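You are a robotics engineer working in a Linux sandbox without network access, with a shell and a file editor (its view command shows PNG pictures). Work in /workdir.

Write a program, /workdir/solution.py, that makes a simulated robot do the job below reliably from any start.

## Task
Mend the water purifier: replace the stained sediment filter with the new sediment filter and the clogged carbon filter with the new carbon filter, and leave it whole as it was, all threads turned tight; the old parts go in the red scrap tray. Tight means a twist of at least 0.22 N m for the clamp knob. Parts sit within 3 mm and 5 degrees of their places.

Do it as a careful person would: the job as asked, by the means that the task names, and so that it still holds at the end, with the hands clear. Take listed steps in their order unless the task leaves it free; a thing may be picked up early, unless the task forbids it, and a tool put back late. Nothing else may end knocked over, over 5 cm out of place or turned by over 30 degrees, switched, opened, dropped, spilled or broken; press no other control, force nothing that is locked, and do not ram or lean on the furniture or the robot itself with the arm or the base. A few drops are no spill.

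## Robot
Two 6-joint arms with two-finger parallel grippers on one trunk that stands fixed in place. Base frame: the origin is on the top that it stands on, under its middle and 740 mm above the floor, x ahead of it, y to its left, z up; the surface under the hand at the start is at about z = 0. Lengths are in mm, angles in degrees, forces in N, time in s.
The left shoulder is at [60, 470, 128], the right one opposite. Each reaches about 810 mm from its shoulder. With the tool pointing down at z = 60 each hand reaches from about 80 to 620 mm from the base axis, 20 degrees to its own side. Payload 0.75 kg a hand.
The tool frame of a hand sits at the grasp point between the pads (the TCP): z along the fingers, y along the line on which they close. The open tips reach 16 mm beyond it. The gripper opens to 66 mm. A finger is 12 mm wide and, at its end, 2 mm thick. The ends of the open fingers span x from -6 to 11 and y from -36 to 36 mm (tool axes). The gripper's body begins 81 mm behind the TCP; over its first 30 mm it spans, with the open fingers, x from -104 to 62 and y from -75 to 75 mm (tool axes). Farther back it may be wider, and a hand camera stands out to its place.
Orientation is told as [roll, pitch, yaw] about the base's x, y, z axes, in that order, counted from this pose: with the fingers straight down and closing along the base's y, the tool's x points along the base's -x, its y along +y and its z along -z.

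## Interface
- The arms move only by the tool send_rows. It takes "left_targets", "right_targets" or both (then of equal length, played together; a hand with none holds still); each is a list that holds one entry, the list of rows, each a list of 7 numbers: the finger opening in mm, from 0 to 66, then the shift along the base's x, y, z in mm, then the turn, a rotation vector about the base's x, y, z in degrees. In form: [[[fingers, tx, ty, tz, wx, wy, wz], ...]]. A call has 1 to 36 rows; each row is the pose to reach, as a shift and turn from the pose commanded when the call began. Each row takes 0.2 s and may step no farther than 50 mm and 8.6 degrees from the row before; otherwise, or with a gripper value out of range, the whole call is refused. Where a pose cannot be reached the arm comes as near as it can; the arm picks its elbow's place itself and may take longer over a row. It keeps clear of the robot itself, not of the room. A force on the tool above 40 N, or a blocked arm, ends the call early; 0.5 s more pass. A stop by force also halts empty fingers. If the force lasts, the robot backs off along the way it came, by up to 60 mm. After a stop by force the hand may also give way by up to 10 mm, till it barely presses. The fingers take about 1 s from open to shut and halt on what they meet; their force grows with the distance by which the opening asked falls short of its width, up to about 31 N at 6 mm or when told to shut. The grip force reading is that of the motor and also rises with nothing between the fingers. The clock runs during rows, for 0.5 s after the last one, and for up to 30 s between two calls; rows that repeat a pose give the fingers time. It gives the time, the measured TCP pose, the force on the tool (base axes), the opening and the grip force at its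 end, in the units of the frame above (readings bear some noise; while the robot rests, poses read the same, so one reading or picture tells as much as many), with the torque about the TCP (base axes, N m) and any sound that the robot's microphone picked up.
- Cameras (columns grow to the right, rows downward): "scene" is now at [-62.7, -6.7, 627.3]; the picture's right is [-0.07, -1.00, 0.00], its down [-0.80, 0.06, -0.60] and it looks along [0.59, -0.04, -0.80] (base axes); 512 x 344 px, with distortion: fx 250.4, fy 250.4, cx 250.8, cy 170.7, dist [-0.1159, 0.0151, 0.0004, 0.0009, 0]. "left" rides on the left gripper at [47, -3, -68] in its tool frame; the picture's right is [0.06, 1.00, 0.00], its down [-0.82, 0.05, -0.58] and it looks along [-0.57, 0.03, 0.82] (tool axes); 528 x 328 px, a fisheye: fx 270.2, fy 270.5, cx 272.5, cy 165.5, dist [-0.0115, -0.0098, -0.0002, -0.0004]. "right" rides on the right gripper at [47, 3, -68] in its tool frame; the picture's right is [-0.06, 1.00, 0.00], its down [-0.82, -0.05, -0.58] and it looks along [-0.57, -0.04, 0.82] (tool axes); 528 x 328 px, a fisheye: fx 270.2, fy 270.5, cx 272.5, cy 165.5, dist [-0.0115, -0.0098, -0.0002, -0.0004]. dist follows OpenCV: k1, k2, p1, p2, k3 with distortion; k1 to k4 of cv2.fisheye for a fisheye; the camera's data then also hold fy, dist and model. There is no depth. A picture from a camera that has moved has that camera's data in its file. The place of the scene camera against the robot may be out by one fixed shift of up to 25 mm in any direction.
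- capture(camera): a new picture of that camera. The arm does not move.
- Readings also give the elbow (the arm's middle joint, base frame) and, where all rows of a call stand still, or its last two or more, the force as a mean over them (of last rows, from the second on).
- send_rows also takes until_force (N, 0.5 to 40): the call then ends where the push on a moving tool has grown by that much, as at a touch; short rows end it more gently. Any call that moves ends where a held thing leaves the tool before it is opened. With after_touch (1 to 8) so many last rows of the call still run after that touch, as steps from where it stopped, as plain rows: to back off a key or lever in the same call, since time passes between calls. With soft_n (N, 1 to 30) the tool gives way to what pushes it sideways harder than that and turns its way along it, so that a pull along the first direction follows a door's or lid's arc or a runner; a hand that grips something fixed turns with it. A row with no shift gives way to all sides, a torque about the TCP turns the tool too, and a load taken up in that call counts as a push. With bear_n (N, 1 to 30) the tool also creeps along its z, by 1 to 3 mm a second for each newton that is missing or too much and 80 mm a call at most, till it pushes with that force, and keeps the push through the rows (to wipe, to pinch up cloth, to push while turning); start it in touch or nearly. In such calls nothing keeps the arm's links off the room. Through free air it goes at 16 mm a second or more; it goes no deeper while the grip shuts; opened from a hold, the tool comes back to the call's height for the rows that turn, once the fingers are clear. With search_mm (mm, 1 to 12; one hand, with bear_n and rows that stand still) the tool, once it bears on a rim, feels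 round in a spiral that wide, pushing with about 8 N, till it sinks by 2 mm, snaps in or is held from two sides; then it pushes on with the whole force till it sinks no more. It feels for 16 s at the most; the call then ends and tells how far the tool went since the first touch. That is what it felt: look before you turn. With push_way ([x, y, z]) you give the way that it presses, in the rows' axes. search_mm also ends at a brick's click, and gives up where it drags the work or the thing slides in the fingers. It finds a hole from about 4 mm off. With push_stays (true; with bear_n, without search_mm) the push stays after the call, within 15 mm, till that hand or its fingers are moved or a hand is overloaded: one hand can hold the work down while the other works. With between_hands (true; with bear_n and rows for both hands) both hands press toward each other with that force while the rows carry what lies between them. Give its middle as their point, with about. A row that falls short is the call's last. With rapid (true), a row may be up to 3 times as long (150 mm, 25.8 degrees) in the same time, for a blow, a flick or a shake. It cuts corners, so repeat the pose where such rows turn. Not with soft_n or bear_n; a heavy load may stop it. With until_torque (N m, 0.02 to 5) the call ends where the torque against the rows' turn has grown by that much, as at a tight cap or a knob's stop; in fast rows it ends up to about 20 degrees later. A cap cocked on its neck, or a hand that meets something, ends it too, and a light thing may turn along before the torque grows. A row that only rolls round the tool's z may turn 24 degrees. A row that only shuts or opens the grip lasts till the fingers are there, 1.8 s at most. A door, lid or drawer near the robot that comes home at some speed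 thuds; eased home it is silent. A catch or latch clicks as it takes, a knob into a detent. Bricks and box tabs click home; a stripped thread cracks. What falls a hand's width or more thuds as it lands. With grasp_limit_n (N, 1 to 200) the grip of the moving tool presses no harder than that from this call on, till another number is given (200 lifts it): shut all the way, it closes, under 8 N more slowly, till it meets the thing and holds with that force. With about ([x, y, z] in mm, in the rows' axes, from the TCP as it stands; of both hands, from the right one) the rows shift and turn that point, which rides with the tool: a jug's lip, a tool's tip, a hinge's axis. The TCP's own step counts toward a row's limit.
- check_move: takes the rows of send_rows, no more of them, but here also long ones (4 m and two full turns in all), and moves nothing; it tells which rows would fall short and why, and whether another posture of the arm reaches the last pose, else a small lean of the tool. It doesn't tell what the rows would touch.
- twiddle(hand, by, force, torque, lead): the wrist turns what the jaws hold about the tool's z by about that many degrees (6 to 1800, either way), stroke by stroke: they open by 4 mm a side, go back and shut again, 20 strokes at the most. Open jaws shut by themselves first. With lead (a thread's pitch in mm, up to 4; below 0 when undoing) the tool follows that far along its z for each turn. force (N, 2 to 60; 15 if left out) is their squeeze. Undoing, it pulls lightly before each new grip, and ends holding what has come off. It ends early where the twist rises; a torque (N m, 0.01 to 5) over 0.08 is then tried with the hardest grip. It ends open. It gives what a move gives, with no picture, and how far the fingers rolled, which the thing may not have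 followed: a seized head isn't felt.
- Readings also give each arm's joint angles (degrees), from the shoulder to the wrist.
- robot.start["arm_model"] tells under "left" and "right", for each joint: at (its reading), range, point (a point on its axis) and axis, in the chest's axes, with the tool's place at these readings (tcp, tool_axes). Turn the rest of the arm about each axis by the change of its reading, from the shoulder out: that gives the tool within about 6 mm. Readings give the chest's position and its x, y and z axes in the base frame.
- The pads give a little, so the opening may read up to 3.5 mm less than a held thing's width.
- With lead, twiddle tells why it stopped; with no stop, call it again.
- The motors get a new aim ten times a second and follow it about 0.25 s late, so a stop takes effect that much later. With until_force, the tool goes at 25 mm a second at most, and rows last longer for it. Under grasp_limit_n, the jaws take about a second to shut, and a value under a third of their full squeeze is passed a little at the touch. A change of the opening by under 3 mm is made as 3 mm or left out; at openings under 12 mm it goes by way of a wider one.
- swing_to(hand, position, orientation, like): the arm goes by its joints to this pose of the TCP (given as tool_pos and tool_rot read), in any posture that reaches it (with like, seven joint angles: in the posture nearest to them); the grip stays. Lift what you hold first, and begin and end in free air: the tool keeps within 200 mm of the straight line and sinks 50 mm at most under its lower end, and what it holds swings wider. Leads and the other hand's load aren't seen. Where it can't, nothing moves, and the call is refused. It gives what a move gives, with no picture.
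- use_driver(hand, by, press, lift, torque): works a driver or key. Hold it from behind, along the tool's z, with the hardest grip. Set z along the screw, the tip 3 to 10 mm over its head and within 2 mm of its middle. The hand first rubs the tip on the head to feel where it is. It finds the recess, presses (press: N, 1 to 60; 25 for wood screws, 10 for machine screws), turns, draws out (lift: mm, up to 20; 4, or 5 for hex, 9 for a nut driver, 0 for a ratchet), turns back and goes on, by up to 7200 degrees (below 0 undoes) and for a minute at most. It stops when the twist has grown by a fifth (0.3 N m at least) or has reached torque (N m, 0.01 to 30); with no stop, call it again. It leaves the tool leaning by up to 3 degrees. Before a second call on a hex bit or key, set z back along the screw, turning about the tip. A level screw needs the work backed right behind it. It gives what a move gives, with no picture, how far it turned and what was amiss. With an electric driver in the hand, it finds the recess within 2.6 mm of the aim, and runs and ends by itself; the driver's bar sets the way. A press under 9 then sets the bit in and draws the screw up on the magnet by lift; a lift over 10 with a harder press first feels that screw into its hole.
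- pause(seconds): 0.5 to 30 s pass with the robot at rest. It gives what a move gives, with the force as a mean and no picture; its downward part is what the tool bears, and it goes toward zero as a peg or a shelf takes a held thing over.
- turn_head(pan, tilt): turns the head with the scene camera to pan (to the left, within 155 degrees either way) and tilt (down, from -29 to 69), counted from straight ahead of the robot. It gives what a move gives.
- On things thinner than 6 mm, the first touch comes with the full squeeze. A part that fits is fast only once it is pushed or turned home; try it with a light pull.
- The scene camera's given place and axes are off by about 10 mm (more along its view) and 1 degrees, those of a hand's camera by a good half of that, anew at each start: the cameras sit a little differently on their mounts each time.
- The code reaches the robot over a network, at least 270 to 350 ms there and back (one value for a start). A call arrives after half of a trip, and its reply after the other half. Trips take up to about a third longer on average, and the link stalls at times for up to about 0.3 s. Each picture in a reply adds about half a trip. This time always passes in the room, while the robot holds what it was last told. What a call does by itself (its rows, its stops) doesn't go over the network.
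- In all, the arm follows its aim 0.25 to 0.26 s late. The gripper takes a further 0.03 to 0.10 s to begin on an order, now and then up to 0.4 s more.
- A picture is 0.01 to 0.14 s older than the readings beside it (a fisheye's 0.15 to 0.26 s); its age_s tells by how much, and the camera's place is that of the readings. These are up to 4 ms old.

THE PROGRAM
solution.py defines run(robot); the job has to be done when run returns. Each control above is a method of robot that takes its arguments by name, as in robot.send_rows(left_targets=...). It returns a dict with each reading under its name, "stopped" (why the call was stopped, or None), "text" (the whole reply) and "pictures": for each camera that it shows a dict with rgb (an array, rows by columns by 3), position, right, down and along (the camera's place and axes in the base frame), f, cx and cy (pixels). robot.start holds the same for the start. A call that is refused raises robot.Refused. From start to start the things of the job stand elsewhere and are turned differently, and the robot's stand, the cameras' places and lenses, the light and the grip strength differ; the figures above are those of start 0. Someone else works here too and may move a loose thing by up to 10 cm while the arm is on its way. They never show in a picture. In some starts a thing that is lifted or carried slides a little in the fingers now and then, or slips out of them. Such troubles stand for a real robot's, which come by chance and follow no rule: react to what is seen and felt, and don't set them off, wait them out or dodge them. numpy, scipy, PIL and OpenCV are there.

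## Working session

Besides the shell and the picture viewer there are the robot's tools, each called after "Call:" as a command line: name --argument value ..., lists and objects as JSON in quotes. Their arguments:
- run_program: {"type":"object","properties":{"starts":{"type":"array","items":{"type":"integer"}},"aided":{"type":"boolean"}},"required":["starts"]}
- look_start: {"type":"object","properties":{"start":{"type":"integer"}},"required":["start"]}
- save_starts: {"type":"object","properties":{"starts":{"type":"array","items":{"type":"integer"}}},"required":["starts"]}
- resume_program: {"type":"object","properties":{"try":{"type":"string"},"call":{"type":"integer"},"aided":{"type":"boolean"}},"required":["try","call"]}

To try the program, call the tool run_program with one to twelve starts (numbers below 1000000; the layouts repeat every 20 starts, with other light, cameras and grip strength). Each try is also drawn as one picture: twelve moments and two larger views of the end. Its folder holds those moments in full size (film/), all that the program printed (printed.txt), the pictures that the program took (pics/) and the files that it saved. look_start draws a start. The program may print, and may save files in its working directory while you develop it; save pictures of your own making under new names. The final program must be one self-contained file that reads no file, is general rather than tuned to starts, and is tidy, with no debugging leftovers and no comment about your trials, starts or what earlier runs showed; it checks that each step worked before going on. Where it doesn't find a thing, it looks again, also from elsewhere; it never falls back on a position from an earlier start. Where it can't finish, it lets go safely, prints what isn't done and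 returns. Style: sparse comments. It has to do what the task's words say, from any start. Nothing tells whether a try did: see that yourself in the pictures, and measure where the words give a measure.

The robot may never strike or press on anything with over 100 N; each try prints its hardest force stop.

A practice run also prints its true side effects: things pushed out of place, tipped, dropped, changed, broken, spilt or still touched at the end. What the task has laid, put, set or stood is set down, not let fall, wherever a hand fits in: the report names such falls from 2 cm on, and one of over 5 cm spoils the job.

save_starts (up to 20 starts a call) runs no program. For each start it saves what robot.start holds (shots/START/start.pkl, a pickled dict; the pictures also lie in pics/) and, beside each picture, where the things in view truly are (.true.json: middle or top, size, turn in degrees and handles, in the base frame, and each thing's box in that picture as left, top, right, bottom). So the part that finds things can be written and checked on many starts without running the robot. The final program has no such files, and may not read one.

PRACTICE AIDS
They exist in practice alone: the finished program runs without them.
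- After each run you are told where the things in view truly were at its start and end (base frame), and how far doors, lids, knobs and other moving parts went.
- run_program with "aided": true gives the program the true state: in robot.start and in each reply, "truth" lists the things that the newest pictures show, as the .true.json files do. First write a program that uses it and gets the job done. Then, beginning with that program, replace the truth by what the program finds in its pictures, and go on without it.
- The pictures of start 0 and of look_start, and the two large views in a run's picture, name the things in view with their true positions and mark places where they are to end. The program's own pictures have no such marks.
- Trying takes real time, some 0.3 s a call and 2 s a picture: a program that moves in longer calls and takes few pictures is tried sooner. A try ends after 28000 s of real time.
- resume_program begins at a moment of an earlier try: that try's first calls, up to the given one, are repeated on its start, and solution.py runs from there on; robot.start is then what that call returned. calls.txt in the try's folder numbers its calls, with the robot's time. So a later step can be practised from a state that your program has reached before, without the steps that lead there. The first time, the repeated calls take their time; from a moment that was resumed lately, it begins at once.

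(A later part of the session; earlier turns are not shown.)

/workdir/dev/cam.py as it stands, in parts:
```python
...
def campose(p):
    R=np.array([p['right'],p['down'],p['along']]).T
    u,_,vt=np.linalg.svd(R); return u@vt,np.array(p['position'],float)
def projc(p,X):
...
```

View /workdir/v/m.png

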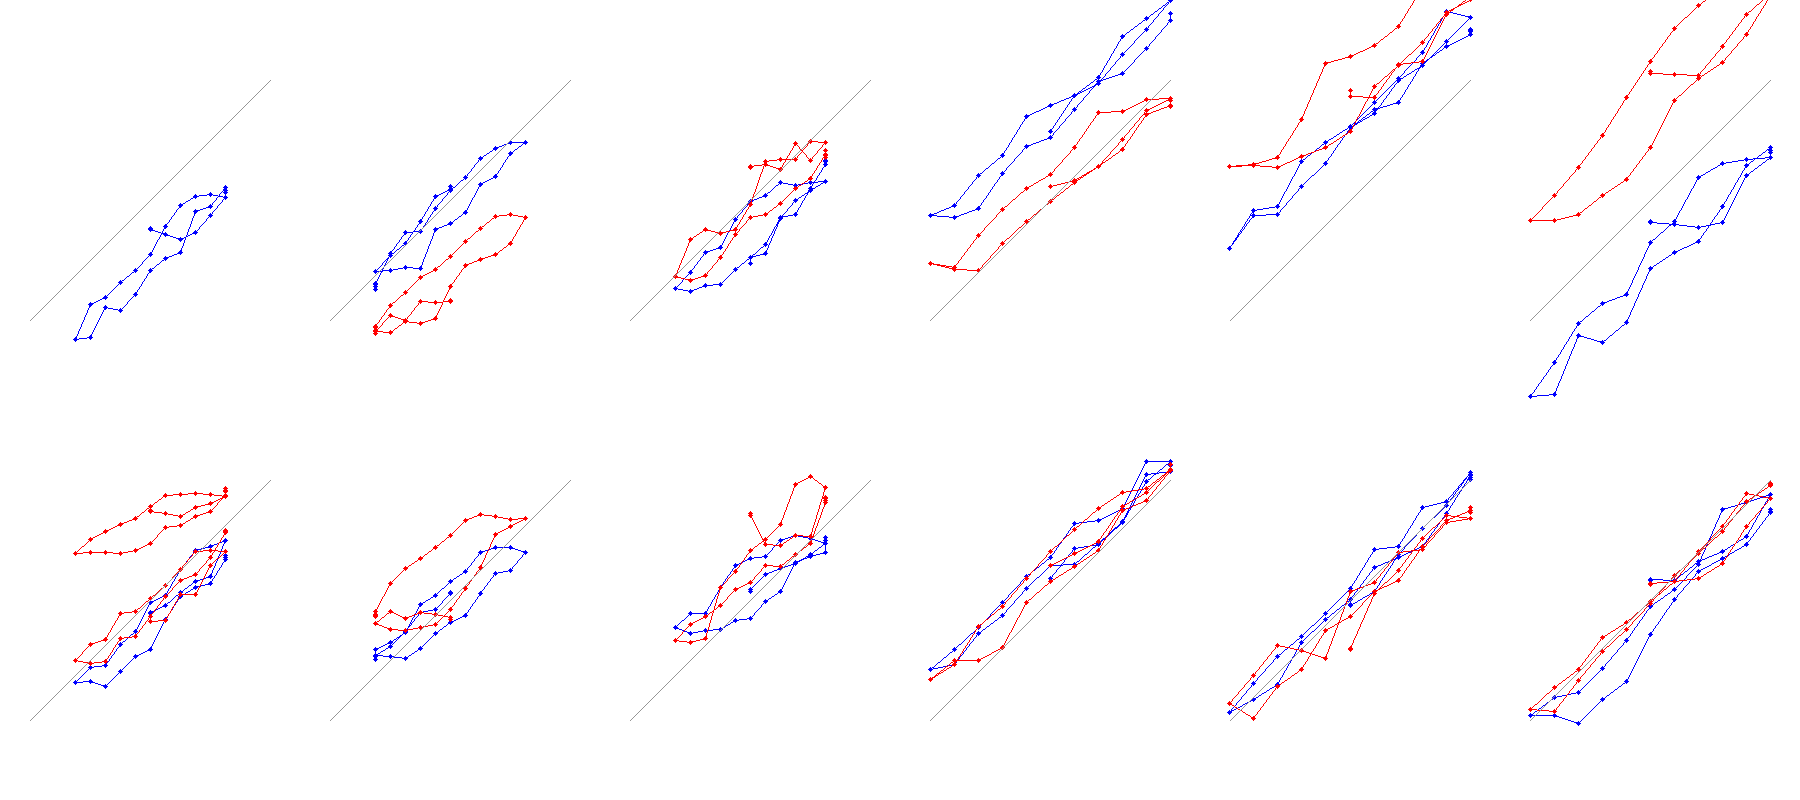

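```bash
cd /workdir; ls runs/007_start6/pics/*.png | tr '\n' ' '; python3 -c "
import cv2,numpy as np,glob
f=sorted(glob.glob('runs/007_start6/pics/*left.png'))[1:]+sorted(glob.glob('runs/007_start6/pics/*right.png'))[1:7]
ims=[(255*(cv2.imread(x)/255.)**.6).astype('u1') for x in [f[0],f[2],f[4],f[6],f[8],f[10]]]
cv2.imwrite('v/m.png',np.vstack([np.hstack(ims[:3]),np.hstack(ims[3:])]))
"
```

```text
runs/007_start6/pics/000_left.png runs/007_start6/pics/000_right.png runs/007_start6/pics/000_scene.png runs/007_start6/pics/005_left.png runs/007_start6/pics/007_left.png runs/007_start6/pics/009_left.png runs/007_start6/pics/012_left.png runs/007_start6/pics/014_left.png runs/007_start6/pics/017_left.png runs/007_start6/pics/023_right.png runs/007_start6/pics/026_right.png runs/007_start6/pics/028_right.png runs/007_start6/pics/030_right.png runs/007_start6/pics/033_right.png runs/007_start6/pics/035_right.png runs/007_start6/pics/039_right.png runs/007_start6/pics/042_right.png runs/007_start6/pics/044_right.png runs/007_start6/pics/047_right.png runs/007_start6/pics/049_right.png runs/007_start6/pics/052_right.png runs/007_start6/pics/054_right.png runs/007_start6/pics/057_right.png runs/007_start6/pics/060_right.png runs/007_start6/pics/062_right.png runs/007_start6/pics/064_right.png runs/007_start6/pics/067_right.png 
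```

View /workdir/v/m.png

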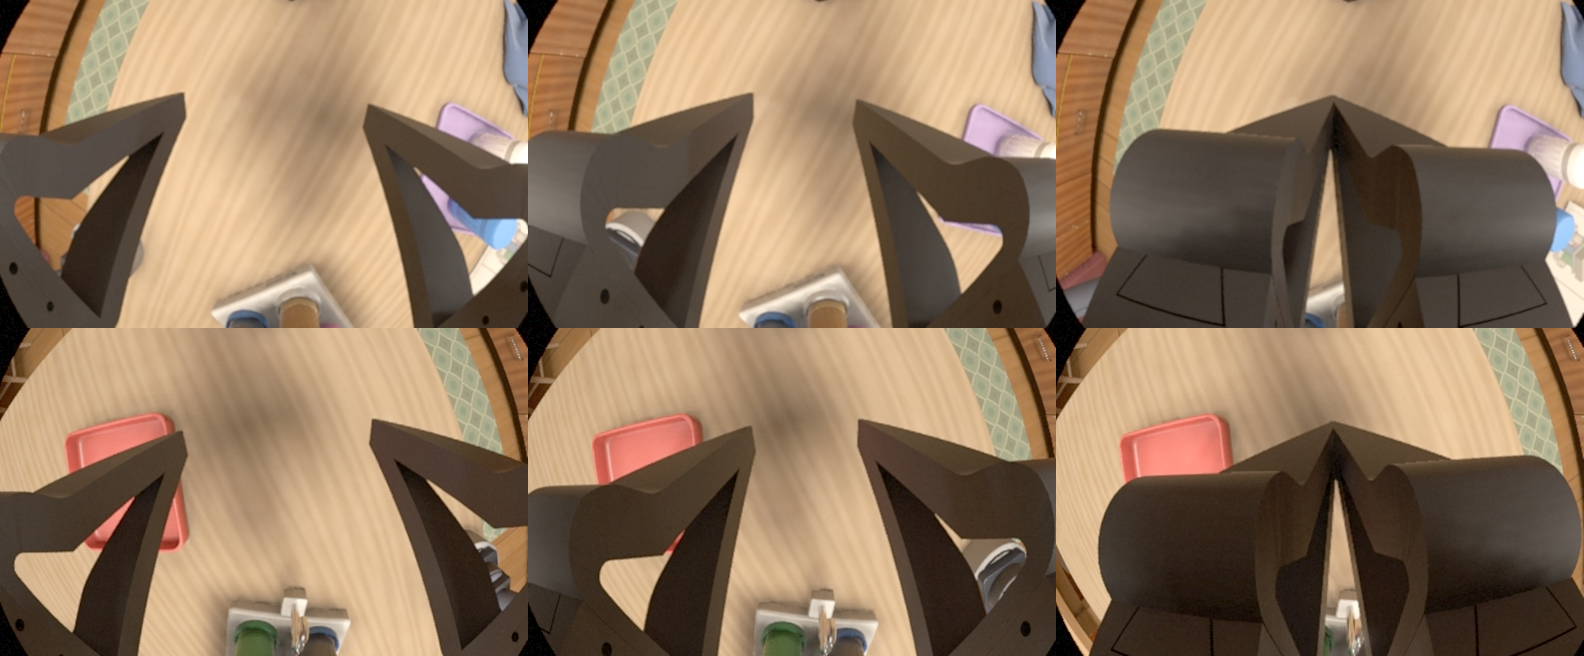

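```bash
cd /workdir; cat > dev/p0_head.py <<'E'
"""Replace the sediment and carbon filters of the water purifier.

Poses are 4 x 4 matrices in mm; angles are in degrees. The arms' readings are too coarse for this
job, so every part is measured in the hand's camera by fitting its outline to the picture.
"""
import itertools

import cv2
import numpy as np
from scipy import ndimage
from scipy.optimize import least_squares
from scipy.spatial.transform import Rotation

E
cat > dev/p1_geom.py <<'E'
# ---------------------------------------------------------------- geometry

X, Y, Z = np.eye(3)
DOWN = np.diag([-1.0, 1.0, -1.0])
SHOULDER = {'left': np.array([60.0, 470.0, 128.0]), 'right': np.array([60.0, -470.0, 128.0])}
OTHER = {'left': 'right', 'right': 'left'}
WRIST_TO_TCP = 199.7
ARM_SPAN = 605.9
inv = np.linalg.inv
norm = np.linalg.norm


def rot(vector):
    return cv2.Rodrigues(np.radians(np.asarray(vector, float)))[0]


def rotvec(R):
    return np.degrees(Rotation.from_matrix(R).as_rotvec())


def pose(p=(0, 0, 0), R=None):
    T = np.eye(4)
    T[:3, 3] = p
    if R is not None:
        T[:3, :3] = R
    return T


def upright(x, y, z=0.0, yaw=0.0):
    return pose((x, y, z), rot(Z * yaw))


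def shifted(T, by):
    return pose(by) @ T


def apply(T, points):
    return np.asarray(points, float) @ T[:3, :3].T + T[:3, 3]


def unit(v):
    return v / (norm(v, axis=-1, keepdims=True) + 1e-12)


def wrap(angle, period=360.0):
    return (angle + period / 2) % period - period / 2


def heading(v):
    return np.degrees(np.arctan2(v[1], v[0]))


def yaw_of(T):
    return heading(T[:3, 0])


def lean_of(T):
    return np.degrees(np.arccos(np.clip(T[2, 2], -1, 1)))


def align(a, b):
    """The smallest rotation that takes direction a to direction b."""
    axis = np.cross(a, b)
    return rot(unit(axis) * np.degrees(np.arctan2(norm(axis), np.dot(a, b))))


def bearing(hand, p):
    return heading(np.asarray(p)[:2] - SHOULDER[hand][:2])


def pointing(yaw, tilt=0.0):
    """Fingers down, their tips swung forward by tilt along the heading yaw."""
    return rot(Z * yaw) @ rot(-Y * tilt) @ DOWN


def slack(hand, T):
    """How far the wrist is from the arm's full stretch at this tool pose."""
    return ARM_SPAN - norm(T[:3, 3] - T[:3, 2] * WRIST_TO_TCP - SHOULDER[hand])


E
cat > dev/p2_pic.py <<'E'
# ---------------------------------------------------------------- pictures

class Picture:
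    def __init__(self, data):
        self.rgb = data['rgb'].astype(np.float32)
        self.smooth = cv2.GaussianBlur(self.rgb, (0, 0), 0.8)
        self.focal = np.array([data['f'], data['fy']])
        self.centre = np.array([data['cx'], data['cy']])
        self.dist = np.asarray(data['dist'], float)
        self.fisheye = data['model'] == 'fisheye'
        u, _, vt = np.linalg.svd(np.array([data['right'], data['down'], data['along']]).T)
        self.pose = pose(data['position'], u @ vt)
        self.size = self.rgb.shape[1::-1]
        cols, rows = np.meshgrid(np.arange(self.size[0]), np.arange(self.size[1]))
        radius = np.hypot(cols - self.centre[0], rows - self.centre[1])
        self.clear = (cols > 2) & (rows > 2) & (cols < self.size[0] - 3) & (rows < self.size[1] - 3)
        if self.fisheye:
            self.clear &= radius < 268
        self._edge_maps = None

    def project(self, P):
        """Camera frame to pixels."""
        k = self.dist
        if self.fisheye:
            r = np.hypot(P[..., 0], P[..., 1]) + 1e-9
            angle = np.arctan2(r, P[..., 2])
            t = np.minimum(angle, 1.4) ** 2
            gain = angle * (1 + t * (k[0] + t * (k[1] + t * (k[2] + t * k[3])))) / r
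        else:
            depth = np.maximum(P[..., 2], 1.0)
            t = np.minimum((P[..., 0] ** 2 + P[..., 1] ** 2) / depth ** 2, 3.0)
            gain = (1 + t * (k[0] + t * (k[1] + t * k[4]))) / depth
        return P[..., :2] * gain[..., None] * self.focal + self.centre

    def rays(self, pixels):
        """Pixels to unit directions in the camera frame."""
        xy = (np.asarray(pixels, float) - self.centre) / self.focal
        seen = norm(xy, axis=-1) + 1e-9
        k = self.dist if self.fisheye else self.dist[[0, 1, 4, 4]] * [1, 1, 1, 0]
        r = seen
        for _ in range(12):
            t = r * r
            r = seen / (1 + t * (k[0] + t * (k[1] + t * (k[2] + t * k[3]))))
        angle = r if self.fisheye else np.arctan(r)
        return np.concatenate([xy * (np.sin(angle) / seen)[..., None], np.cos(angle)[..., None]], -1)

    def shows(self, uv):
        cols = np.clip(np.rint(uv[..., 0]).astype(int), 0, self.size[0] - 1)
        rows = np.clip(np.rint(uv[..., 1]).astype(int), 0, self.size[1] - 1)
        return self.clear[rows, cols]

    def colours(self, uv):
        flat = np.asarray(uv, np.float32).reshape(len(uv), -1, 2)
        found = cv2.remap(self.smooth, flat, None, cv2.INTER_LINEAR, borderMode=cv2.BORDER_REPLICATE)
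        return found.reshape(*np.shape(uv)[:-1], 3)

    def outline(self, points, tangents):
        """Pixels and picture normals of edge points given in the camera frame."""
        uv = self.project(points)
        along = unit(self.project(points + 0.2 * tangents) - uv)
        return uv, along[:, ::-1] * [1, -1]

    def crossings(self, uv, normals, reach, sign=0):
        """Offsets and strengths (0 to 1) of the picture's edges along each normal."""
        steps = np.arange(-reach - 1, reach + 1.01, 0.5)
        line = uv[:, None] + steps[:, None] * normals[:, None]
        aside = normals[:, None, ::-1] * [1.5, -1.5]
        profile = (self.colours(line) + self.colours(line + aside) + self.colours(line - aside)) / 3
        change = profile[:, 2:] - profile[:, :-2]
        slope = norm(change, axis=-1)
        slope[np.reshape(sign, (-1, 1)) * change.sum(-1) < 0] = 0
        before, at, after = slope[:, :-2], slope[:, 1:-1], slope[:, 2:]
        peak = (at >= before) & (at > after) & self.shows(line[:, 2:-2])
        offsets = steps[2:-2] + 0.25 * (before - after) / np.minimum(before - 2 * at + after, -1e-6) * peak
        contrast = np.maximum(at - 1.5, 0) / (profile[:, 2:-2].mean(-1) + 30)
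        return offsets, peak * contrast / (contrast + 0.08)

    def edge_maps(self):
        """Nearness to an edge, for each of eight directions of its normal."""
        if self._edge_maps is None:
            soft = cv2.GaussianBlur(self.rgb, (0, 0), 1.2)
            dx, dy = (cv2.Sobel(soft, cv2.CV_32F, i, 1 - i, scale=1 / 8) for i in (1, 0))
            light = soft.mean(-1) + 30
            maps = []
            for a in np.arange(8) * np.pi / 8:
                across = norm(dx * np.cos(a) + dy * np.sin(a), axis=-1)
                along = norm(dy * np.cos(a) - dx * np.sin(a), axis=-1)
                contrast = (np.maximum(across - 1.5 * along - 1.0, 0) / light).astype(np.float32)
                strength = contrast / (contrast + 0.06) * self.clear
                strength = cv2.GaussianBlur(cv2.dilate(strength, np.ones((3, 3))), (0, 0), 1.5)
                maps.append(np.where(self.clear, strength, 0.2))
            self._edge_maps = np.array(maps, np.float32)
        return self._edge_maps


E
cat > dev/a3.py <<'E'
import glob,pickle,json,sys
exec(''.join(open('dev/'+f).read() for f in ['p0_head.py','p1_geom.py','p2_pic.py']))
np.set_printoptions(precision=2,suppress=True,linewidth=200)
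def toolpose(o,h): return pose(o[h+'_tool_pos'],Rotation.from_euler('xyz',o[h+'_tool_rot'],degrees=True).as_matrix()@DOWN)
groups=[]
for i in range(20):
    s=pickle.load(open(f'shots/{i}/start.pkl','rb'))
    for h in ['left','right']:
        p=Picture(s['pictures'][h]); groups.append([inv(p.pose)@toolpose(s,h),[(p,66.)]])
L=pickle.load(open('runs/007_start6/log.pkl','rb')); last=None; n=0
for nm,k,o in L:
    if nm=='send_rows': last=o
    elif n<12:
        n+=1;h=k['camera']; w=last[h+'_gripper_width']
        if w>15: groups[12+(h=='right')][1].append((Picture(o['pictures'][h]),w))
# params: A(x,y,z) B(x,y,z) inner dir(dx,dy) outer dir(dx,dy)
g0=np.array([7,0,16,-2,0,16,-.02,.06,.2,.45])
def model(g,w):
    A,B=g[:3],g[3:6]; di=np.array([g[6],g[7],-1]); do=np.array([g[8],g[9],-1])
    P=np.vstack([A+(B-A)*np.linspace(.2,.8,6)[:,None],B+di*np.linspace(2,50,17)[:,None],A+do*np.linspace(2,20,10)[:,None]])
    T=np.vstack([[unit(B-A)]*6,[unit(di)]*17,[-unit(do)]*10])
    P=P+[0,w/2,0]
    return np.vstack([P,P*[1,-1,1]]),np.vstack([T,-T*[1,-1,1]])
def cam(T,e): return pose(e[:3],rot(e[3:]))@T
E=np.zeros((len(groups),6))
for k,(T,ims) in enumerate(groups):
    p,w=ims[0]; P,Tn=model(g0,w); uv,n=p.outline(apply(T,P),Tn@T[:3,:3].T)
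    best=[]
    for du in range(-30,31,2):
        for dv in range(-30,31,2):
            a=p.colours((uv+[du,dv]+3*n)[:,None]).mean(-1); b=p.colours((uv+[du,dv]-3*n)[:,None]).mean(-1)
            best.append((np.clip(np.log((b+10)/(a+10)),-1,1).mean(),du,dv))
    b=max(best,key=lambda x:abs(x[0])); sg=-np.sign(b[0])
    E[k,:2]=np.array(b[1:])*95/270
print(b)
g=g0.copy()
from scipy.sparse import lil_matrix
for reach in (12,8,5,3,2):
    obs=[]
    for k,(T,ims) in enumerate(groups):
        for p,w in ims:
            C=cam(T,E[k]);P,Tn=model(g,w); uv,n=p.outline(apply(C,P),Tn@C[:3,:3].T)
            o,s=p.crossings(uv,n,reach,sg); j=(s**2*np.exp(-.5*(o/reach)**2)).argmax(1); ii=np.arange(len(j))
            obs.append((k,p,w,uv+o[ii,j,None]*n,n,s[ii,j]*(s[ii,j]>.4)))
    def res(x):
        g=x[:10];E=x[10:].reshape(-1,6);r=[]
        for k,p,w,t,n,s in obs:
            d=((p.project(apply(cam(groups[k][0],E[k]),model(g,w)[0]))-t)*n).sum(1)/.4
            r.append(s*d/(1+(d/2)**2)**.25)
        return np.concatenate(r+[(E/[3,3,4,.4,.4,.4]).ravel(),(g-g0)/[5,.3,.1,5,.3,.1,.3,.3,.5,.5]])
    N=66;J=lil_matrix((len(obs)*N+E.size+10,10+E.size));J[:,:10]=1
    for i,o in enumerate(obs): J[i*N:(i+1)*N,10+6*o[0]:16+6*o[0]]=1
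    for i in range(E.size): J[len(obs)*N+i,10+i]=1
    r=least_squares(res,np.r_[g,E.ravel()],jac_sparsity=J,x_scale='jac',max_nfev=30); g=r.x[:10];E=r.x[10:].reshape(-1,6)
    print(reach,np.round(g,3).tolist(),np.sqrt(np.mean(r.fun**2)))
print(E.mean(0),E.std(0),abs(E).max(0)); print(E[0::2].mean(0),E[1::2].mean(0)); print(E[:14])
E
time python3 dev/a3.py
```

```text
(np.float32(0.5047359), -4, -10)
12 [10.62, 0.192, 16.093, -0.716, 0.152, 15.932, -0.016, 0.044, 0.207, 0.401] 2.3899807350895514
8 [10.701, 0.214, 16.028, -1.497, 0.193, 15.985, 0.004, 0.028, 0.194, 0.449] 2.228469309142454
5 [10.708, 0.199, 15.966, -1.813, 0.279, 16.048, 0.026, 0.011, 0.19, 0.466] 1.6334172908816955
3 [10.67, 0.2, 15.96, -1.755, 0.314, 16.055, 0.025, 0.007, 0.188, 0.48] 1.1558629448234576
2 [10.639, 0.176, 15.968, -1.499, 0.254, 16.044, 0.016, 0.01, 0.187, 0.485] 0.8933436857125996
[-0.67 -0.2   0.42  0.02  0.39 -0.01] [2.74 4.86 6.13 0.29 0.75 0.38] [ 9.79 15.05 14.2   1.26  3.98  0.86]
[-0.48  0.12 -0.26 -0.01  0.26 -0.01] [-0.86 -0.52  1.1   0.04  0.53  0.  ]
[[-4.5  -3.73 13.23 -0.06  0.73 -0.04]
 [ 0.44  6.31 14.2   0.27  1.4   0.12]
 [-1.75  0.58 -2.08  0.3   0.24  0.54]
 [-2.17 -1.92  5.36  0.11  0.01  0.31]
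 [-3.79  0.51  2.17  0.12  0.31  0.23]
 [-9.79  1.06 -6.28  1.26  3.98  0.6 ]
 [-1.35  1.69 10.34 -0.04 -0.48  0.44]
 [-1.01 -2.23  4.29  0.28  0.39 -0.3 ]
 [ 3.19  2.65  7.59 -0.05  0.08 -0.62]
 [-0.45  2.64  2.55 -0.04  1.05 -0.86]
 [-3.12 12.04 -0.53  0.22 -0.27  0.13]
 [-0.75  1.41 -4.07  0.09 -0.05 -0.25]
 [-1.21 -5.68  1.52  0.05  0.83  0.46]
 [ 2.58 -7.33 -1.21  0.22 -0.04 -0.48]]
real	0m15.978s
user	0m15.516s
sys	0m0.460s
```

```bash
cd /workdir; sed -i 's/^g0=.*/g0=np.array([10,0,16,0,0,16,0.02,.02,.19,.48])/' dev/a3.py; cat >> dev/a3.py <<'E'
ims=[]
for k in (0,1,5,10,12,13):
  for p,w in groups[k][1][::3][:2]:
    im=cv2.resize((255*(p.rgb[:,:,::-1]/255)**.6).astype('u1'),None,fx=2,fy=2,interpolation=cv2.INTER_CUBIC)
    for u in p.project(apply(cam(groups[k][0],E[k]),model(g,w)[0])): cv2.circle(im,tuple(np.int32(u*2+1)),1,(0,255,0),-1)
    ims.append(im[140:560,260:860])
cv2.imwrite('v/m.png',np.vstack([np.hstack(ims[:3]),np.hstack(ims[-3:])]))
E
python3 dev/a3.py
```

```text
(np.float32(0.5230779), -6, 0)
12 [11.383, 0.235, 16.19, -0.02, 0.079, 15.817, -0.013, 0.014, 0.169, 0.539] 2.346309834292222
8 [11.389, 0.441, 15.796, -0.893, 0.72, 16.235, 0.025, -0.029, 0.167, 0.556] 2.1488686384253803
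5 [11.268, 0.331, 15.872, -0.083, 0.541, 16.145, -0.122, 0.019, 0.183, 0.503] 1.4932324111462454
3 [11.389, 0.098, 16.053, 1.154, -0.016, 15.943, -0.313, 0.082, 0.176, 0.522] 0.42213908772672776
2 [11.387, 0.096, 16.086, 1.21, -0.037, 15.908, -0.364, 0.101, 0.18, 0.509] 0.4252357860091267
[ 0.06  0.06 -0.16  0.   -0.02 -0.09] [3.23 3.7  6.39 0.28 0.47 0.41] [ 8.5   9.28 14.1   0.71  1.43  1.1 ]
[ 0.39 -0.09 -1.07  0.06 -0.21 -0.13] [-0.28  0.21  0.76 -0.05  0.18 -0.05]
[[-2.57 -2.96 13.16 -0.07 -0.32 -0.22]
 [ 2.92  6.92 14.01  0.16  0.07  0.11]
 [-1.08  1.65 -2.06  0.51 -0.15  0.48]
 [-2.11 -1.01  5.23  0.18  0.01  0.33]
 [-3.13  1.38  2.22  0.2  -0.05  0.18]
 [-2.35 -0.21 -6.13 -0.05  0.08  0.01]
 [-7.45  5.15 -0.14 -0.01  1.34 -1.1 ]
 [-1.37 -1.33  4.26  0.37  0.61 -0.25]
 [ 3.54  3.47  7.58 -0.01 -0.13 -0.67]
 [ 1.5   3.12  2.61 -0.2   0.04 -0.93]
 [-7.03 -1.21  0.91 -0.08  0.58 -0.51]
 [-2.04  2.28 -4.02  0.17  0.66 -0.13]
 [ 0.04 -4.98  1.32 -0.03  0.12  0.28]
 [ 2.38 -6.94 -1.35 -0.06  0.1  -0.44]]
```

View /workdir/v/m.png

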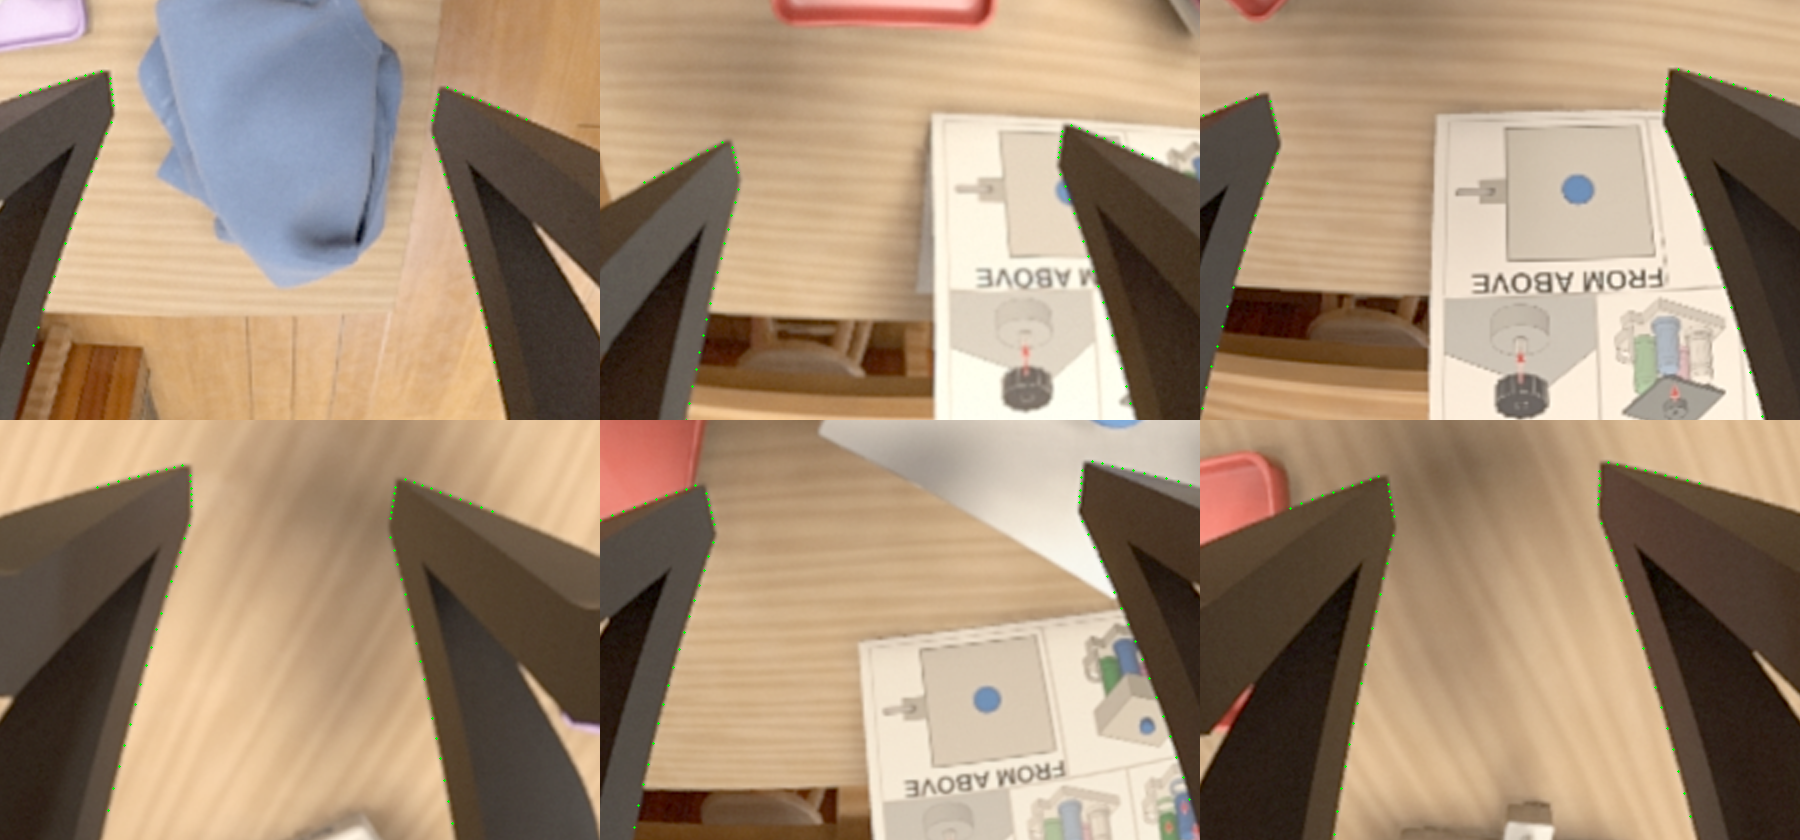

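```bash
cd /workdir; cat > dev/p3_fit.py <<'E'
# ---------------------------------------------------------------- outline fitting

def line(a, b, spacing):
    a, b = np.asarray(a, float), np.asarray(b, float)
    n = max(2, int(norm(b - a) / spacing))
    return a + (b - a) * ((np.arange(n) + 0.5) / n)[:, None], np.tile(unit(b - a), (n, 1))


class Cylinder:
    def __init__(self, radius, z0, z1, at=(0, 0), edges='top side foot', solid=True):
        self.radius, self.z0, self.z1, self.edges, self.solid = radius, z0, z1, edges, solid
        self.at = np.array([*at, 0.0])

    def rim(self, z, n=24):
        a = np.arange(n) * 2 * np.pi / n
        out = np.stack([np.cos(a), np.sin(a), 0 * a], 1)
        return self.at + self.radius * out + Z * z, np.cross(Z, out)

    def corners(self):
        return np.vstack([self.rim(self.z0)[0], self.rim(self.z1)[0]])

    def outline(self, eye):
        n = int(max(12, 2.2 * self.radius))
        parts = [self.rim(z, n) for z, name in ((self.z1, 'top'), (self.z0, 'foot')) if name in self.edges]
        toward = eye - self.at
        distance = norm(toward[:2])
        if 'side' in self.edges and distance > self.radius + 2:
            for side in (1, -1):
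                a = np.arctan2(toward[1], toward[0]) + side * np.arccos(self.radius / distance)
                p = self.at + self.radius * np.array([np.cos(a), np.sin(a), 0])
                parts.append(line(p + Z * self.z0, p + Z * self.z1, 4.0))
        return parts

    def crossing(self, points, rays):
        p, d = (points - self.at)[:, :2], rays[:, :2]
        a, b = (d * d).sum(1) + 1e-9, (p * d).sum(1)
        root = np.sqrt(np.maximum(b * b - a * ((p * p).sum(1) - (self.radius - 0.3) ** 2), 0))
        return (-b - root) / a, (-b + root) / a


class Box:
    def __init__(self, half, z0, z1, at=(0, 0), edges='top side foot', solid=True, chamfer=3.0):
        self.half, self.z0, self.z1, self.edges, self.solid = np.ones(2) * half, z0, z1, edges, solid
        self.at, self.chamfer = np.array([*at, 0.0]), chamfer
        self.plan = self.at + np.array([[1, 1, 0], [-1, 1, 0], [-1, -1, 0], [1, -1, 0]]) * [*self.half, 0]

    def corners(self):
        return np.array([a + (b - a) * s + Z * z for a, b in zip(self.plan, np.roll(self.plan, 1, 0))
                         for s in np.arange(0, 1, 0.1) for z in (self.z0, self.z1)])

    def outline(self, eye):
        parts = []
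        for a, b in zip(self.plan, np.roll(self.plan, -1, 0)):
            cut = unit(b - a) * self.chamfer
            for z, name in ((self.z1, 'top'), (self.z0, 'foot')):
                if name in self.edges:
                    parts.append(line(a + cut + Z * z, b - cut + Z * z, 4.0 if name == 'top' else 7.0))
            if 'side' in self.edges:
                parts.append(line(a + Z * self.z0, a + Z * self.z1, 6.0))
        return parts

    def crossing(self, points, rays):
        p, d = (points - self.at)[:, :2], rays[:, :2] + 1e-9
        a, b = (0.3 - self.half - p) / d, (self.half - 0.3 - p) / d
        return np.minimum(a, b).max(1), np.maximum(a, b).min(1)


def outline(shapes, eye):
    """Points and tangents of the edges that can be seen from eye, in the model's frame."""
    parts = [part for shape in shapes for part in shape.outline(eye)]
    points, tangents = (np.vstack(column) for column in zip(*parts))
    rays = eye - points + 1e-9
    seen = np.ones(len(points), bool)
    for shape in shapes:
        if shape.solid:
            first, last = shape.crossing(points, rays)
            a, b = ((z - points[:, 2]) / rays[:, 2] for z in (shape.z0 + 0.3, shape.z1 - 0.3))
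            seen &= np.maximum(np.maximum(first, np.minimum(a, b)), 0) >= np.minimum(np.minimum(last, np.maximum(a, b)), 1)
    return points[seen], tangents[seen]


def hide(picture, polygon, margin=3):
    mask = np.zeros(picture.clear.shape, np.uint8)
    corners = [np.rint(np.clip(polygon, -2000, 2000)).astype(np.int32)]
    cv2.fillPoly(mask, corners, 1)
    cv2.polylines(mask, corners, True, 1, 2 * margin)
    picture.clear = picture.clear & (mask == 0)
    picture._edge_maps = None


def hide_shapes(picture, shapes, T, margin=3):
    for shape in shapes:
        uv = picture.project(apply(T, shape.corners())).astype(np.float32)
        hide(picture, cv2.convexHull(uv)[:, 0], margin)


def nudged(T, step):
    return T @ pose(step[:3], rot(step[3:]))


def difference(A, B):
    D = inv(A) @ B
    return np.concatenate([D[:3, 3], rotvec(D[:3, :3])])


def refine(picture, edges, T, prior, spread, reaches=(7, 4, 2.5, 2), sign=0):
    """Pull the pose T (camera frame) onto the picture's edges. Gives it, its share of matched edge and their count."""
    weight = 1 / np.asarray(spread, float) ** 2
    for reach in reaches:
        points, tangents = edges(inv(T)[:3, 3])
        uv, normals = picture.outline(apply(T, points), tangents @ T[:3, :3].T)
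        shown = picture.shows(uv)
        if shown.sum() < 8:
            return T, 0.0, 0
        points, uv, normals = points[shown], uv[shown], normals[shown]
        offsets, strengths = picture.crossings(uv, normals, reach, sign)
        index = np.arange(len(uv))
        for width in (reach * 0.7, reach * 0.45, reach * 0.3):
            moved = ((picture.project(apply(T, points)) - uv) * normals).sum(1)
            slopes = np.stack([((picture.project(apply(nudged(T, step), points)) - uv) * normals).sum(1) - moved
                               for step in np.eye(6) * 0.05], 1) / 0.05
            gaps = offsets - moved[:, None]
            votes = strengths / (1 + (gaps / width) ** 2)
            best = votes.argmax(1)
            gap, strength = gaps[index, best], strengths[index, best]
            trust = strength / (1 + (gap / width) ** 2) ** 2 / max(width, 1.0) ** 2
            T = nudged(T, np.linalg.solve(slopes.T @ (slopes * trust[:, None]) + np.diag(weight),
                                          slopes.T @ (trust * gap) - weight * difference(prior, T)))
    matched = np.minimum(strength / 0.45, 1) * np.exp(-0.5 * (gap / 1.0) ** 2)
    return T, matched.mean(), len(matched)


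def slide(picture, edges, T, window, keep):
    """The best shifts of the outline across the picture, as (score, pose)."""
    points, tangents = edges(inv(T)[:3, 3])
    placed = apply(T, points)
    uv, normals = picture.outline(placed, tangents @ T[:3, :3].T)
    near = (placed[:, 2] > 0) & (np.abs(uv - np.divide(picture.size, 2)) < np.divide(picture.size, 2) + window).all(1)
    if near.sum() < 8:
        return []
    uv, normals = uv[near], normals[near]
    way = np.rint(np.arctan2(normals[:, 1], normals[:, 0]) / np.pi * 8).astype(int) % 8
    steps = np.arange(-window, window + 1, 2)
    cols, rows = (np.clip(np.rint(uv[:, i, None] + steps).astype(int), 0, picture.size[i] - 1) for i in (0, 1))
    score = (picture.edge_maps()[way[:, None, None], rows[:, :, None], cols[:, None, :]] - 0.2).sum(0) / np.sqrt(len(uv))
    peaks = np.argwhere(score == ndimage.maximum_filter(score, 5))
    middle = np.median(uv, 0)
    found = []
    for r, c in sorted(peaks, key=lambda rc: -score[tuple(rc)])[:keep]:
        turn = align(picture.rays(middle), picture.rays(middle + steps[[c, r]]))
        found.append((score[r, c], pose(R=turn) @ T))
    return found


def search(picture, edges, guesses, spread, window=0, keep=5, sign=0):
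    """The best fit near any of the guessed poses: (pose, share of matched edge, count of edge points)."""
    starts = [(0, guess, guess) for guess in guesses]
    if window:
        starts = [(score, T, guess) for guess in guesses for score, T in slide(picture, edges, guess, window, 2)]
        starts = sorted(starts, key=lambda start: -start[0])[:keep]
    fits = [refine(picture, edges, T, guess, spread, sign=sign) for _, T, guess in starts]
    return max(fits, key=lambda fit: (fit[1] - 0.25) * np.sqrt(fit[2]), default=(guesses[0], 0.0, 0))


TIP_NEAR, TIP_FAR = np.array([11.39, 0.1, 16.08]), np.array([1.21, -0.04, 15.91])
FINGER_INSIDE, FINGER_OUTSIDE = np.array([-0.364, 0.101, -1]), np.array([0.18, 0.509, -1])


def finger_outline(opening):
    parts = [line(TIP_NEAR + 20 * FINGER_OUTSIDE, TIP_NEAR + 1.5 * FINGER_OUTSIDE, 1.5),
             line(TIP_NEAR - X, TIP_FAR + X, 1.0),
             line(TIP_FAR + 1.5 * FINGER_INSIDE, TIP_FAR + 45 * FINGER_INSIDE, 2.5)]
    points, tangents = (np.vstack(column) for column in zip(*parts))
    points = points + Y * opening / 2
    return np.vstack([points, points * [1, -1, 1]]), np.vstack([tangents, tangents * [-1, 1, -1]])


def hide_fingers(picture, tool, opening):
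    knuckle = TIP_NEAR + 19 * FINGER_OUTSIDE
    path = [knuckle + Y * 250, knuckle + Y * 60, knuckle, TIP_NEAR, TIP_FAR, TIP_FAR + 80 * FINGER_INSIDE]
    points = np.vstack([np.linspace(a, b, 8) for a, b in zip(path, path[1:])]) + Y * opening / 2
    for side in (1, -1):
        uv = picture.project(apply(tool, points * [1, side, 1]))
        border = picture.centre[0] + side * 400
        hide(picture, np.vstack([uv, [uv[-1, 0], 400], [border, 400], [border, uv[0, 1]]]))


def find_fingers(picture, nominal, opening):
    """The tool's true pose in its camera's frame, from the fingers' outline."""
    edges = lambda eye: finger_outline(opening)
    guesses = [shifted(nominal, Z * depth) for depth in (-14, -7, 0, 7, 14)]
    starts = sorted((s for guess in guesses for s in slide(picture, edges, guess, 36, 2)), key=lambda s: -s[0])
    fits = [refine(picture, edges, pose(T[:3, 3], nominal[:3, :3]), nominal, [5, 5, 7, 0.3, 0.3, 0.4], sign=-1)
            for _, T in starts[:4]]
    return max(fits, key=lambda fit: fit[1])[:2]


E
cat > dev/tools.py <<'E'
import glob,pickle,json,sys,time,os
for f in sorted(glob.glob('/workdir/dev/p[0-4]_*.py')): exec(open(f).read())
np.set_printoptions(precision=2,suppress=True,linewidth=200)
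def toolpose(o,h): return pose(o[h+'_tool_pos'],Rotation.from_euler('xyz',o[h+'_tool_rot'],degrees=True).as_matrix()@DOWN)
def canvas(p,sc=2,gamma=.7,mask=True):
    im=(255*(p.rgb[:,:,::-1]/255)**gamma).astype('u1')
    if mask: im[~p.clear]=im[~p.clear]*.7+np.array([40,0,0])
    return cv2.resize(im,None,fx=sc,fy=sc,interpolation=cv2.INTER_CUBIC)
def draw(im,p,shapes,T,col=(0,255,0)):
    sc=im.shape[1]/p.size[0]
    P=(shapes(inv(T)[:3,3]) if callable(shapes) else outline(shapes,inv(T)[:3,3]))[0]
    for u in p.project(apply(T,P)):
        if abs(u).max()<3000: cv2.circle(im,tuple(np.int32((u+.5)*sc)),1,col,-1)
    return im
def sheet(ims,cols,out='/workdir/v/m.png'):
    ims=list(ims)
    H=max(i.shape[0] for i in ims);W=max(i.shape[1] for i in ims)
    ims=[cv2.copyMakeBorder(i,0,H-i.shape[0],0,W-i.shape[1],0) for i in ims]
    while len(ims)%cols: ims.append(np.zeros_like(ims[0]))
    cv2.imwrite(out,np.vstack([np.hstack(ims[k:k+cols]) for k in range(0,len(ims),cols)]))
def shots(run):
    last={}
    for nm,k,o in pickle.load(open(f'/workdir/runs/{run}/log.pkl','rb')):
        last.update({a:b for a,b in o.items() if a!='pictures'})
        if nm=='capture': yield k['camera'],o['pictures'][k['camera']],dict(last)
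def mount(start,h):
    s=pickle.load(open(f'/workdir/shots/{start}/start.pkl','rb')); p=Picture(s['pictures'][h]); N=inv(p.pose)@toolpose(s,h)
    return find_fingers(p,N,66.)+(N,)
E
cat > dev/a4.py <<'E'
exec(open('/workdir/dev/tools.py').read())
for i in range(20):
    print(i,*[f'{h} {(M[:3,3]-N[:3,3]).round(1)} {q:.2f}' for h in ['left','right'] for M,q,N in [mount(i,h)]])
COVER=[Box(75,-58,0,edges='top'),Cylinder(17,0,20,edges='top side')]
M=mount(6,'right')[0]; W=upright(268,1,183,-125); ims=[]
for h,d,o in list(shots('007_start6'))[12:]:
    p=Picture(d); hide_fingers(p,M,66); Tr=toolpose(o,h); G=M@inv(Tr)@W
    T,q,n=search(p,lambda e:outline(COVER,e),[G],[15,15,15,5,5,5],40)
    Tt=W@inv(T)@M
    print(o[h+'_joint angles'],'%.2f'%q,n,'dp',Tt[:3,3]-Tr[:3,3],'dR tool',rotvec(Tr[:3,:3].T@Tt[:3,:3]),'base',rotvec(Tt[:3,:3]@Tr[:3,:3].T))
    ims.append(draw(canvas(p,1.2),p,COVER,T))
sheet([ims[i] for i in (0,1,3,7,10,11)],3)
E
time python3 dev/a4.py
```

```text
0 left [-3.1 -2.8 13.2] 0.99 right [ 3.   6.7 14. ] 0.92
1 left [-1.3  0.9 -2. ] 0.98 right [-2.1 -1.3  5.3] 0.97
2 left [-3.2  1.1  2.2] 1.00 right [-2.2 -0.1 -6.1] 0.94
3 left [-2.3  2.5 10.4] 0.99 right [-0.4 -1.9  4.3] 0.96
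4 left [3.3 3.5 7.6] 0.99 right [1.5 3.4 2.6] 0.87
5 left [-3.1 -4.3 11.6] 0.89 right [-1.  2. -4.] 0.94
6 left [ 0.3 -4.9  1.2] 0.99 right [ 2.5 -6.8 -1.4] 0.99
7 left [  2.5   2.7 -11.7] 0.94 right [ 0.   2.2 -8.4] 0.92
8 left [ 5.8 -1.4 -1.1] 0.99 right [0.2 4.3 6.6] 0.96
9 left [ 8.3  0.3 -7.4] 0.99 right [-0.2 -1.3  2.1] 0.99
10 left [-1.  -1.4 -7.9] 0.99 right [ 0.5 -1.3  2.2] 0.98
11 left [ -4.6   1.2 -13. ] 0.91 right [-0.6 -1.  -2.5] 0.97
12 left [-4.1 -1.2 11. ] 0.98 right [4.  2.  6.6] 0.98
13 left [ 1.1 -9.1  4.1] 0.99 right [0.4 4.4 9.1] 0.98
14 left [-4.5  0.1 -5.2] 0.98 right [ 0.2  0.1 -1.6] 0.98
15 left [ 3.  -0.3  3. ] 0.96 right [ -2.8  -2.7 -14.1] 0.96
16 left [ 3.7  4.6 -3.9] 0.99 right [-2.7 -0.5 -3.9] 0.94
17 left [ 1.8 -1.7 -4.1] 0.99 right [ 3.4  6.2 -3.1] 0.93
18 left [-0.2 -6.8  6.1] 0.99 right [-3.  -7.9  2.5] 0.96
19 left [ 0.9  4.3 -3.8] 0.98 right [-0.5 -0.8  5.4] 0.96
[65.9, 42.3, 0.0, 17.7, -0.3, 119.4, -0.8] 0.95 118 dp [-3.11 10.48 10.  ] dR tool [ 0.   -3.46  2.03] base [ 3.19 -1.37 -2.01]
[66.2, 39.6, 0.0, 31.6, -0.2, 109.9, 0.0] 0.95 111 dp [-3.67  9.68  5.1 ] dR tool [-0.01 -2.67  2.  ] base [ 2.43 -1.11 -1.99]
[65.9, 40.7, 0.0, 25.1, 2.0, 114.6, -59.5] 0.96 116 dp [-5.68  9.32  5.26] dR tool [ 1.92 -1.32  1.91] base [ 2.14 -0.75 -1.98]
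[65.6, 40.5, 0.0, 28.6, 1.3, 112.0, -120.1] 0.63 120 dp [-4.06  6.81  3.7 ] dR tool [ 2.93 -0.72  1.42] base [ 2.8   1.03 -1.51]
[66.4, 40.2, 0.0, 27.8, -1.6, 112.8, -60.9] 0.71 117 dp [-2.31  8.08  5.21] dR tool [ 0.96 -2.71  0.86] base [ 2.76  0.83 -0.83]
[66.7, 40.2, 0.0, 28.1, -1.7, 112.9, 0.2] 0.95 113 dp [-3.38  9.54  5.36] dR tool [-0.04 -2.66  2.05] base [ 2.48 -1.11 -1.98]
[66.7, 40.1, 0.0, 29.4, -1.5, 111.4, 59.9] 0.88 122 dp [-1.99  7.96  4.92] dR tool [-2.35 -1.66  2.05] base [ 2.55 -1.45 -1.98]
[66.9, 40.4, 0.0, 25.9, -2.1, 114.2, 120.0] 0.94 125 dp [-3.05  5.38  5.11] dR tool [-2.32  0.99  1.98] base [ 2.22 -1.34 -1.89]
[66.1, 43.0, 0.0, 22.8, 1.4, 116.4, 0.8] 0.95 115 dp [-3.67  9.37  4.88] dR tool [-0.08 -2.65  2.03] base [ 2.38 -1.06 -2.09]
[66.0, 22.5, 0.0, 61.3, 0.2, 82.2, -0.5] 0.70 111 dp [-3.76  9.11  7.47] dR tool [-0.48 -3.08  1.45] base [ 3.14 -0.48 -1.29]
[65.9, 10.6, 0.0, 80.9, 0.2, 58.3, -0.2] 0.74 117 dp [-4.59  7.46 10.3 ] dR tool [-0.19 -3.05  1.63] base [ 3.19 -0.33 -1.32]
[64.4, 39.1, 0.0, 29.8, -0.6, 125.0, -2.4] 0.86 158 dp [-3.93  9.01  2.45] dR tool [ 0.06 -2.58  2.15] base [ 2.14 -1.55 -2.07]
real	0m6.653s
user	0m6.098s
sys	0m0.596s
```

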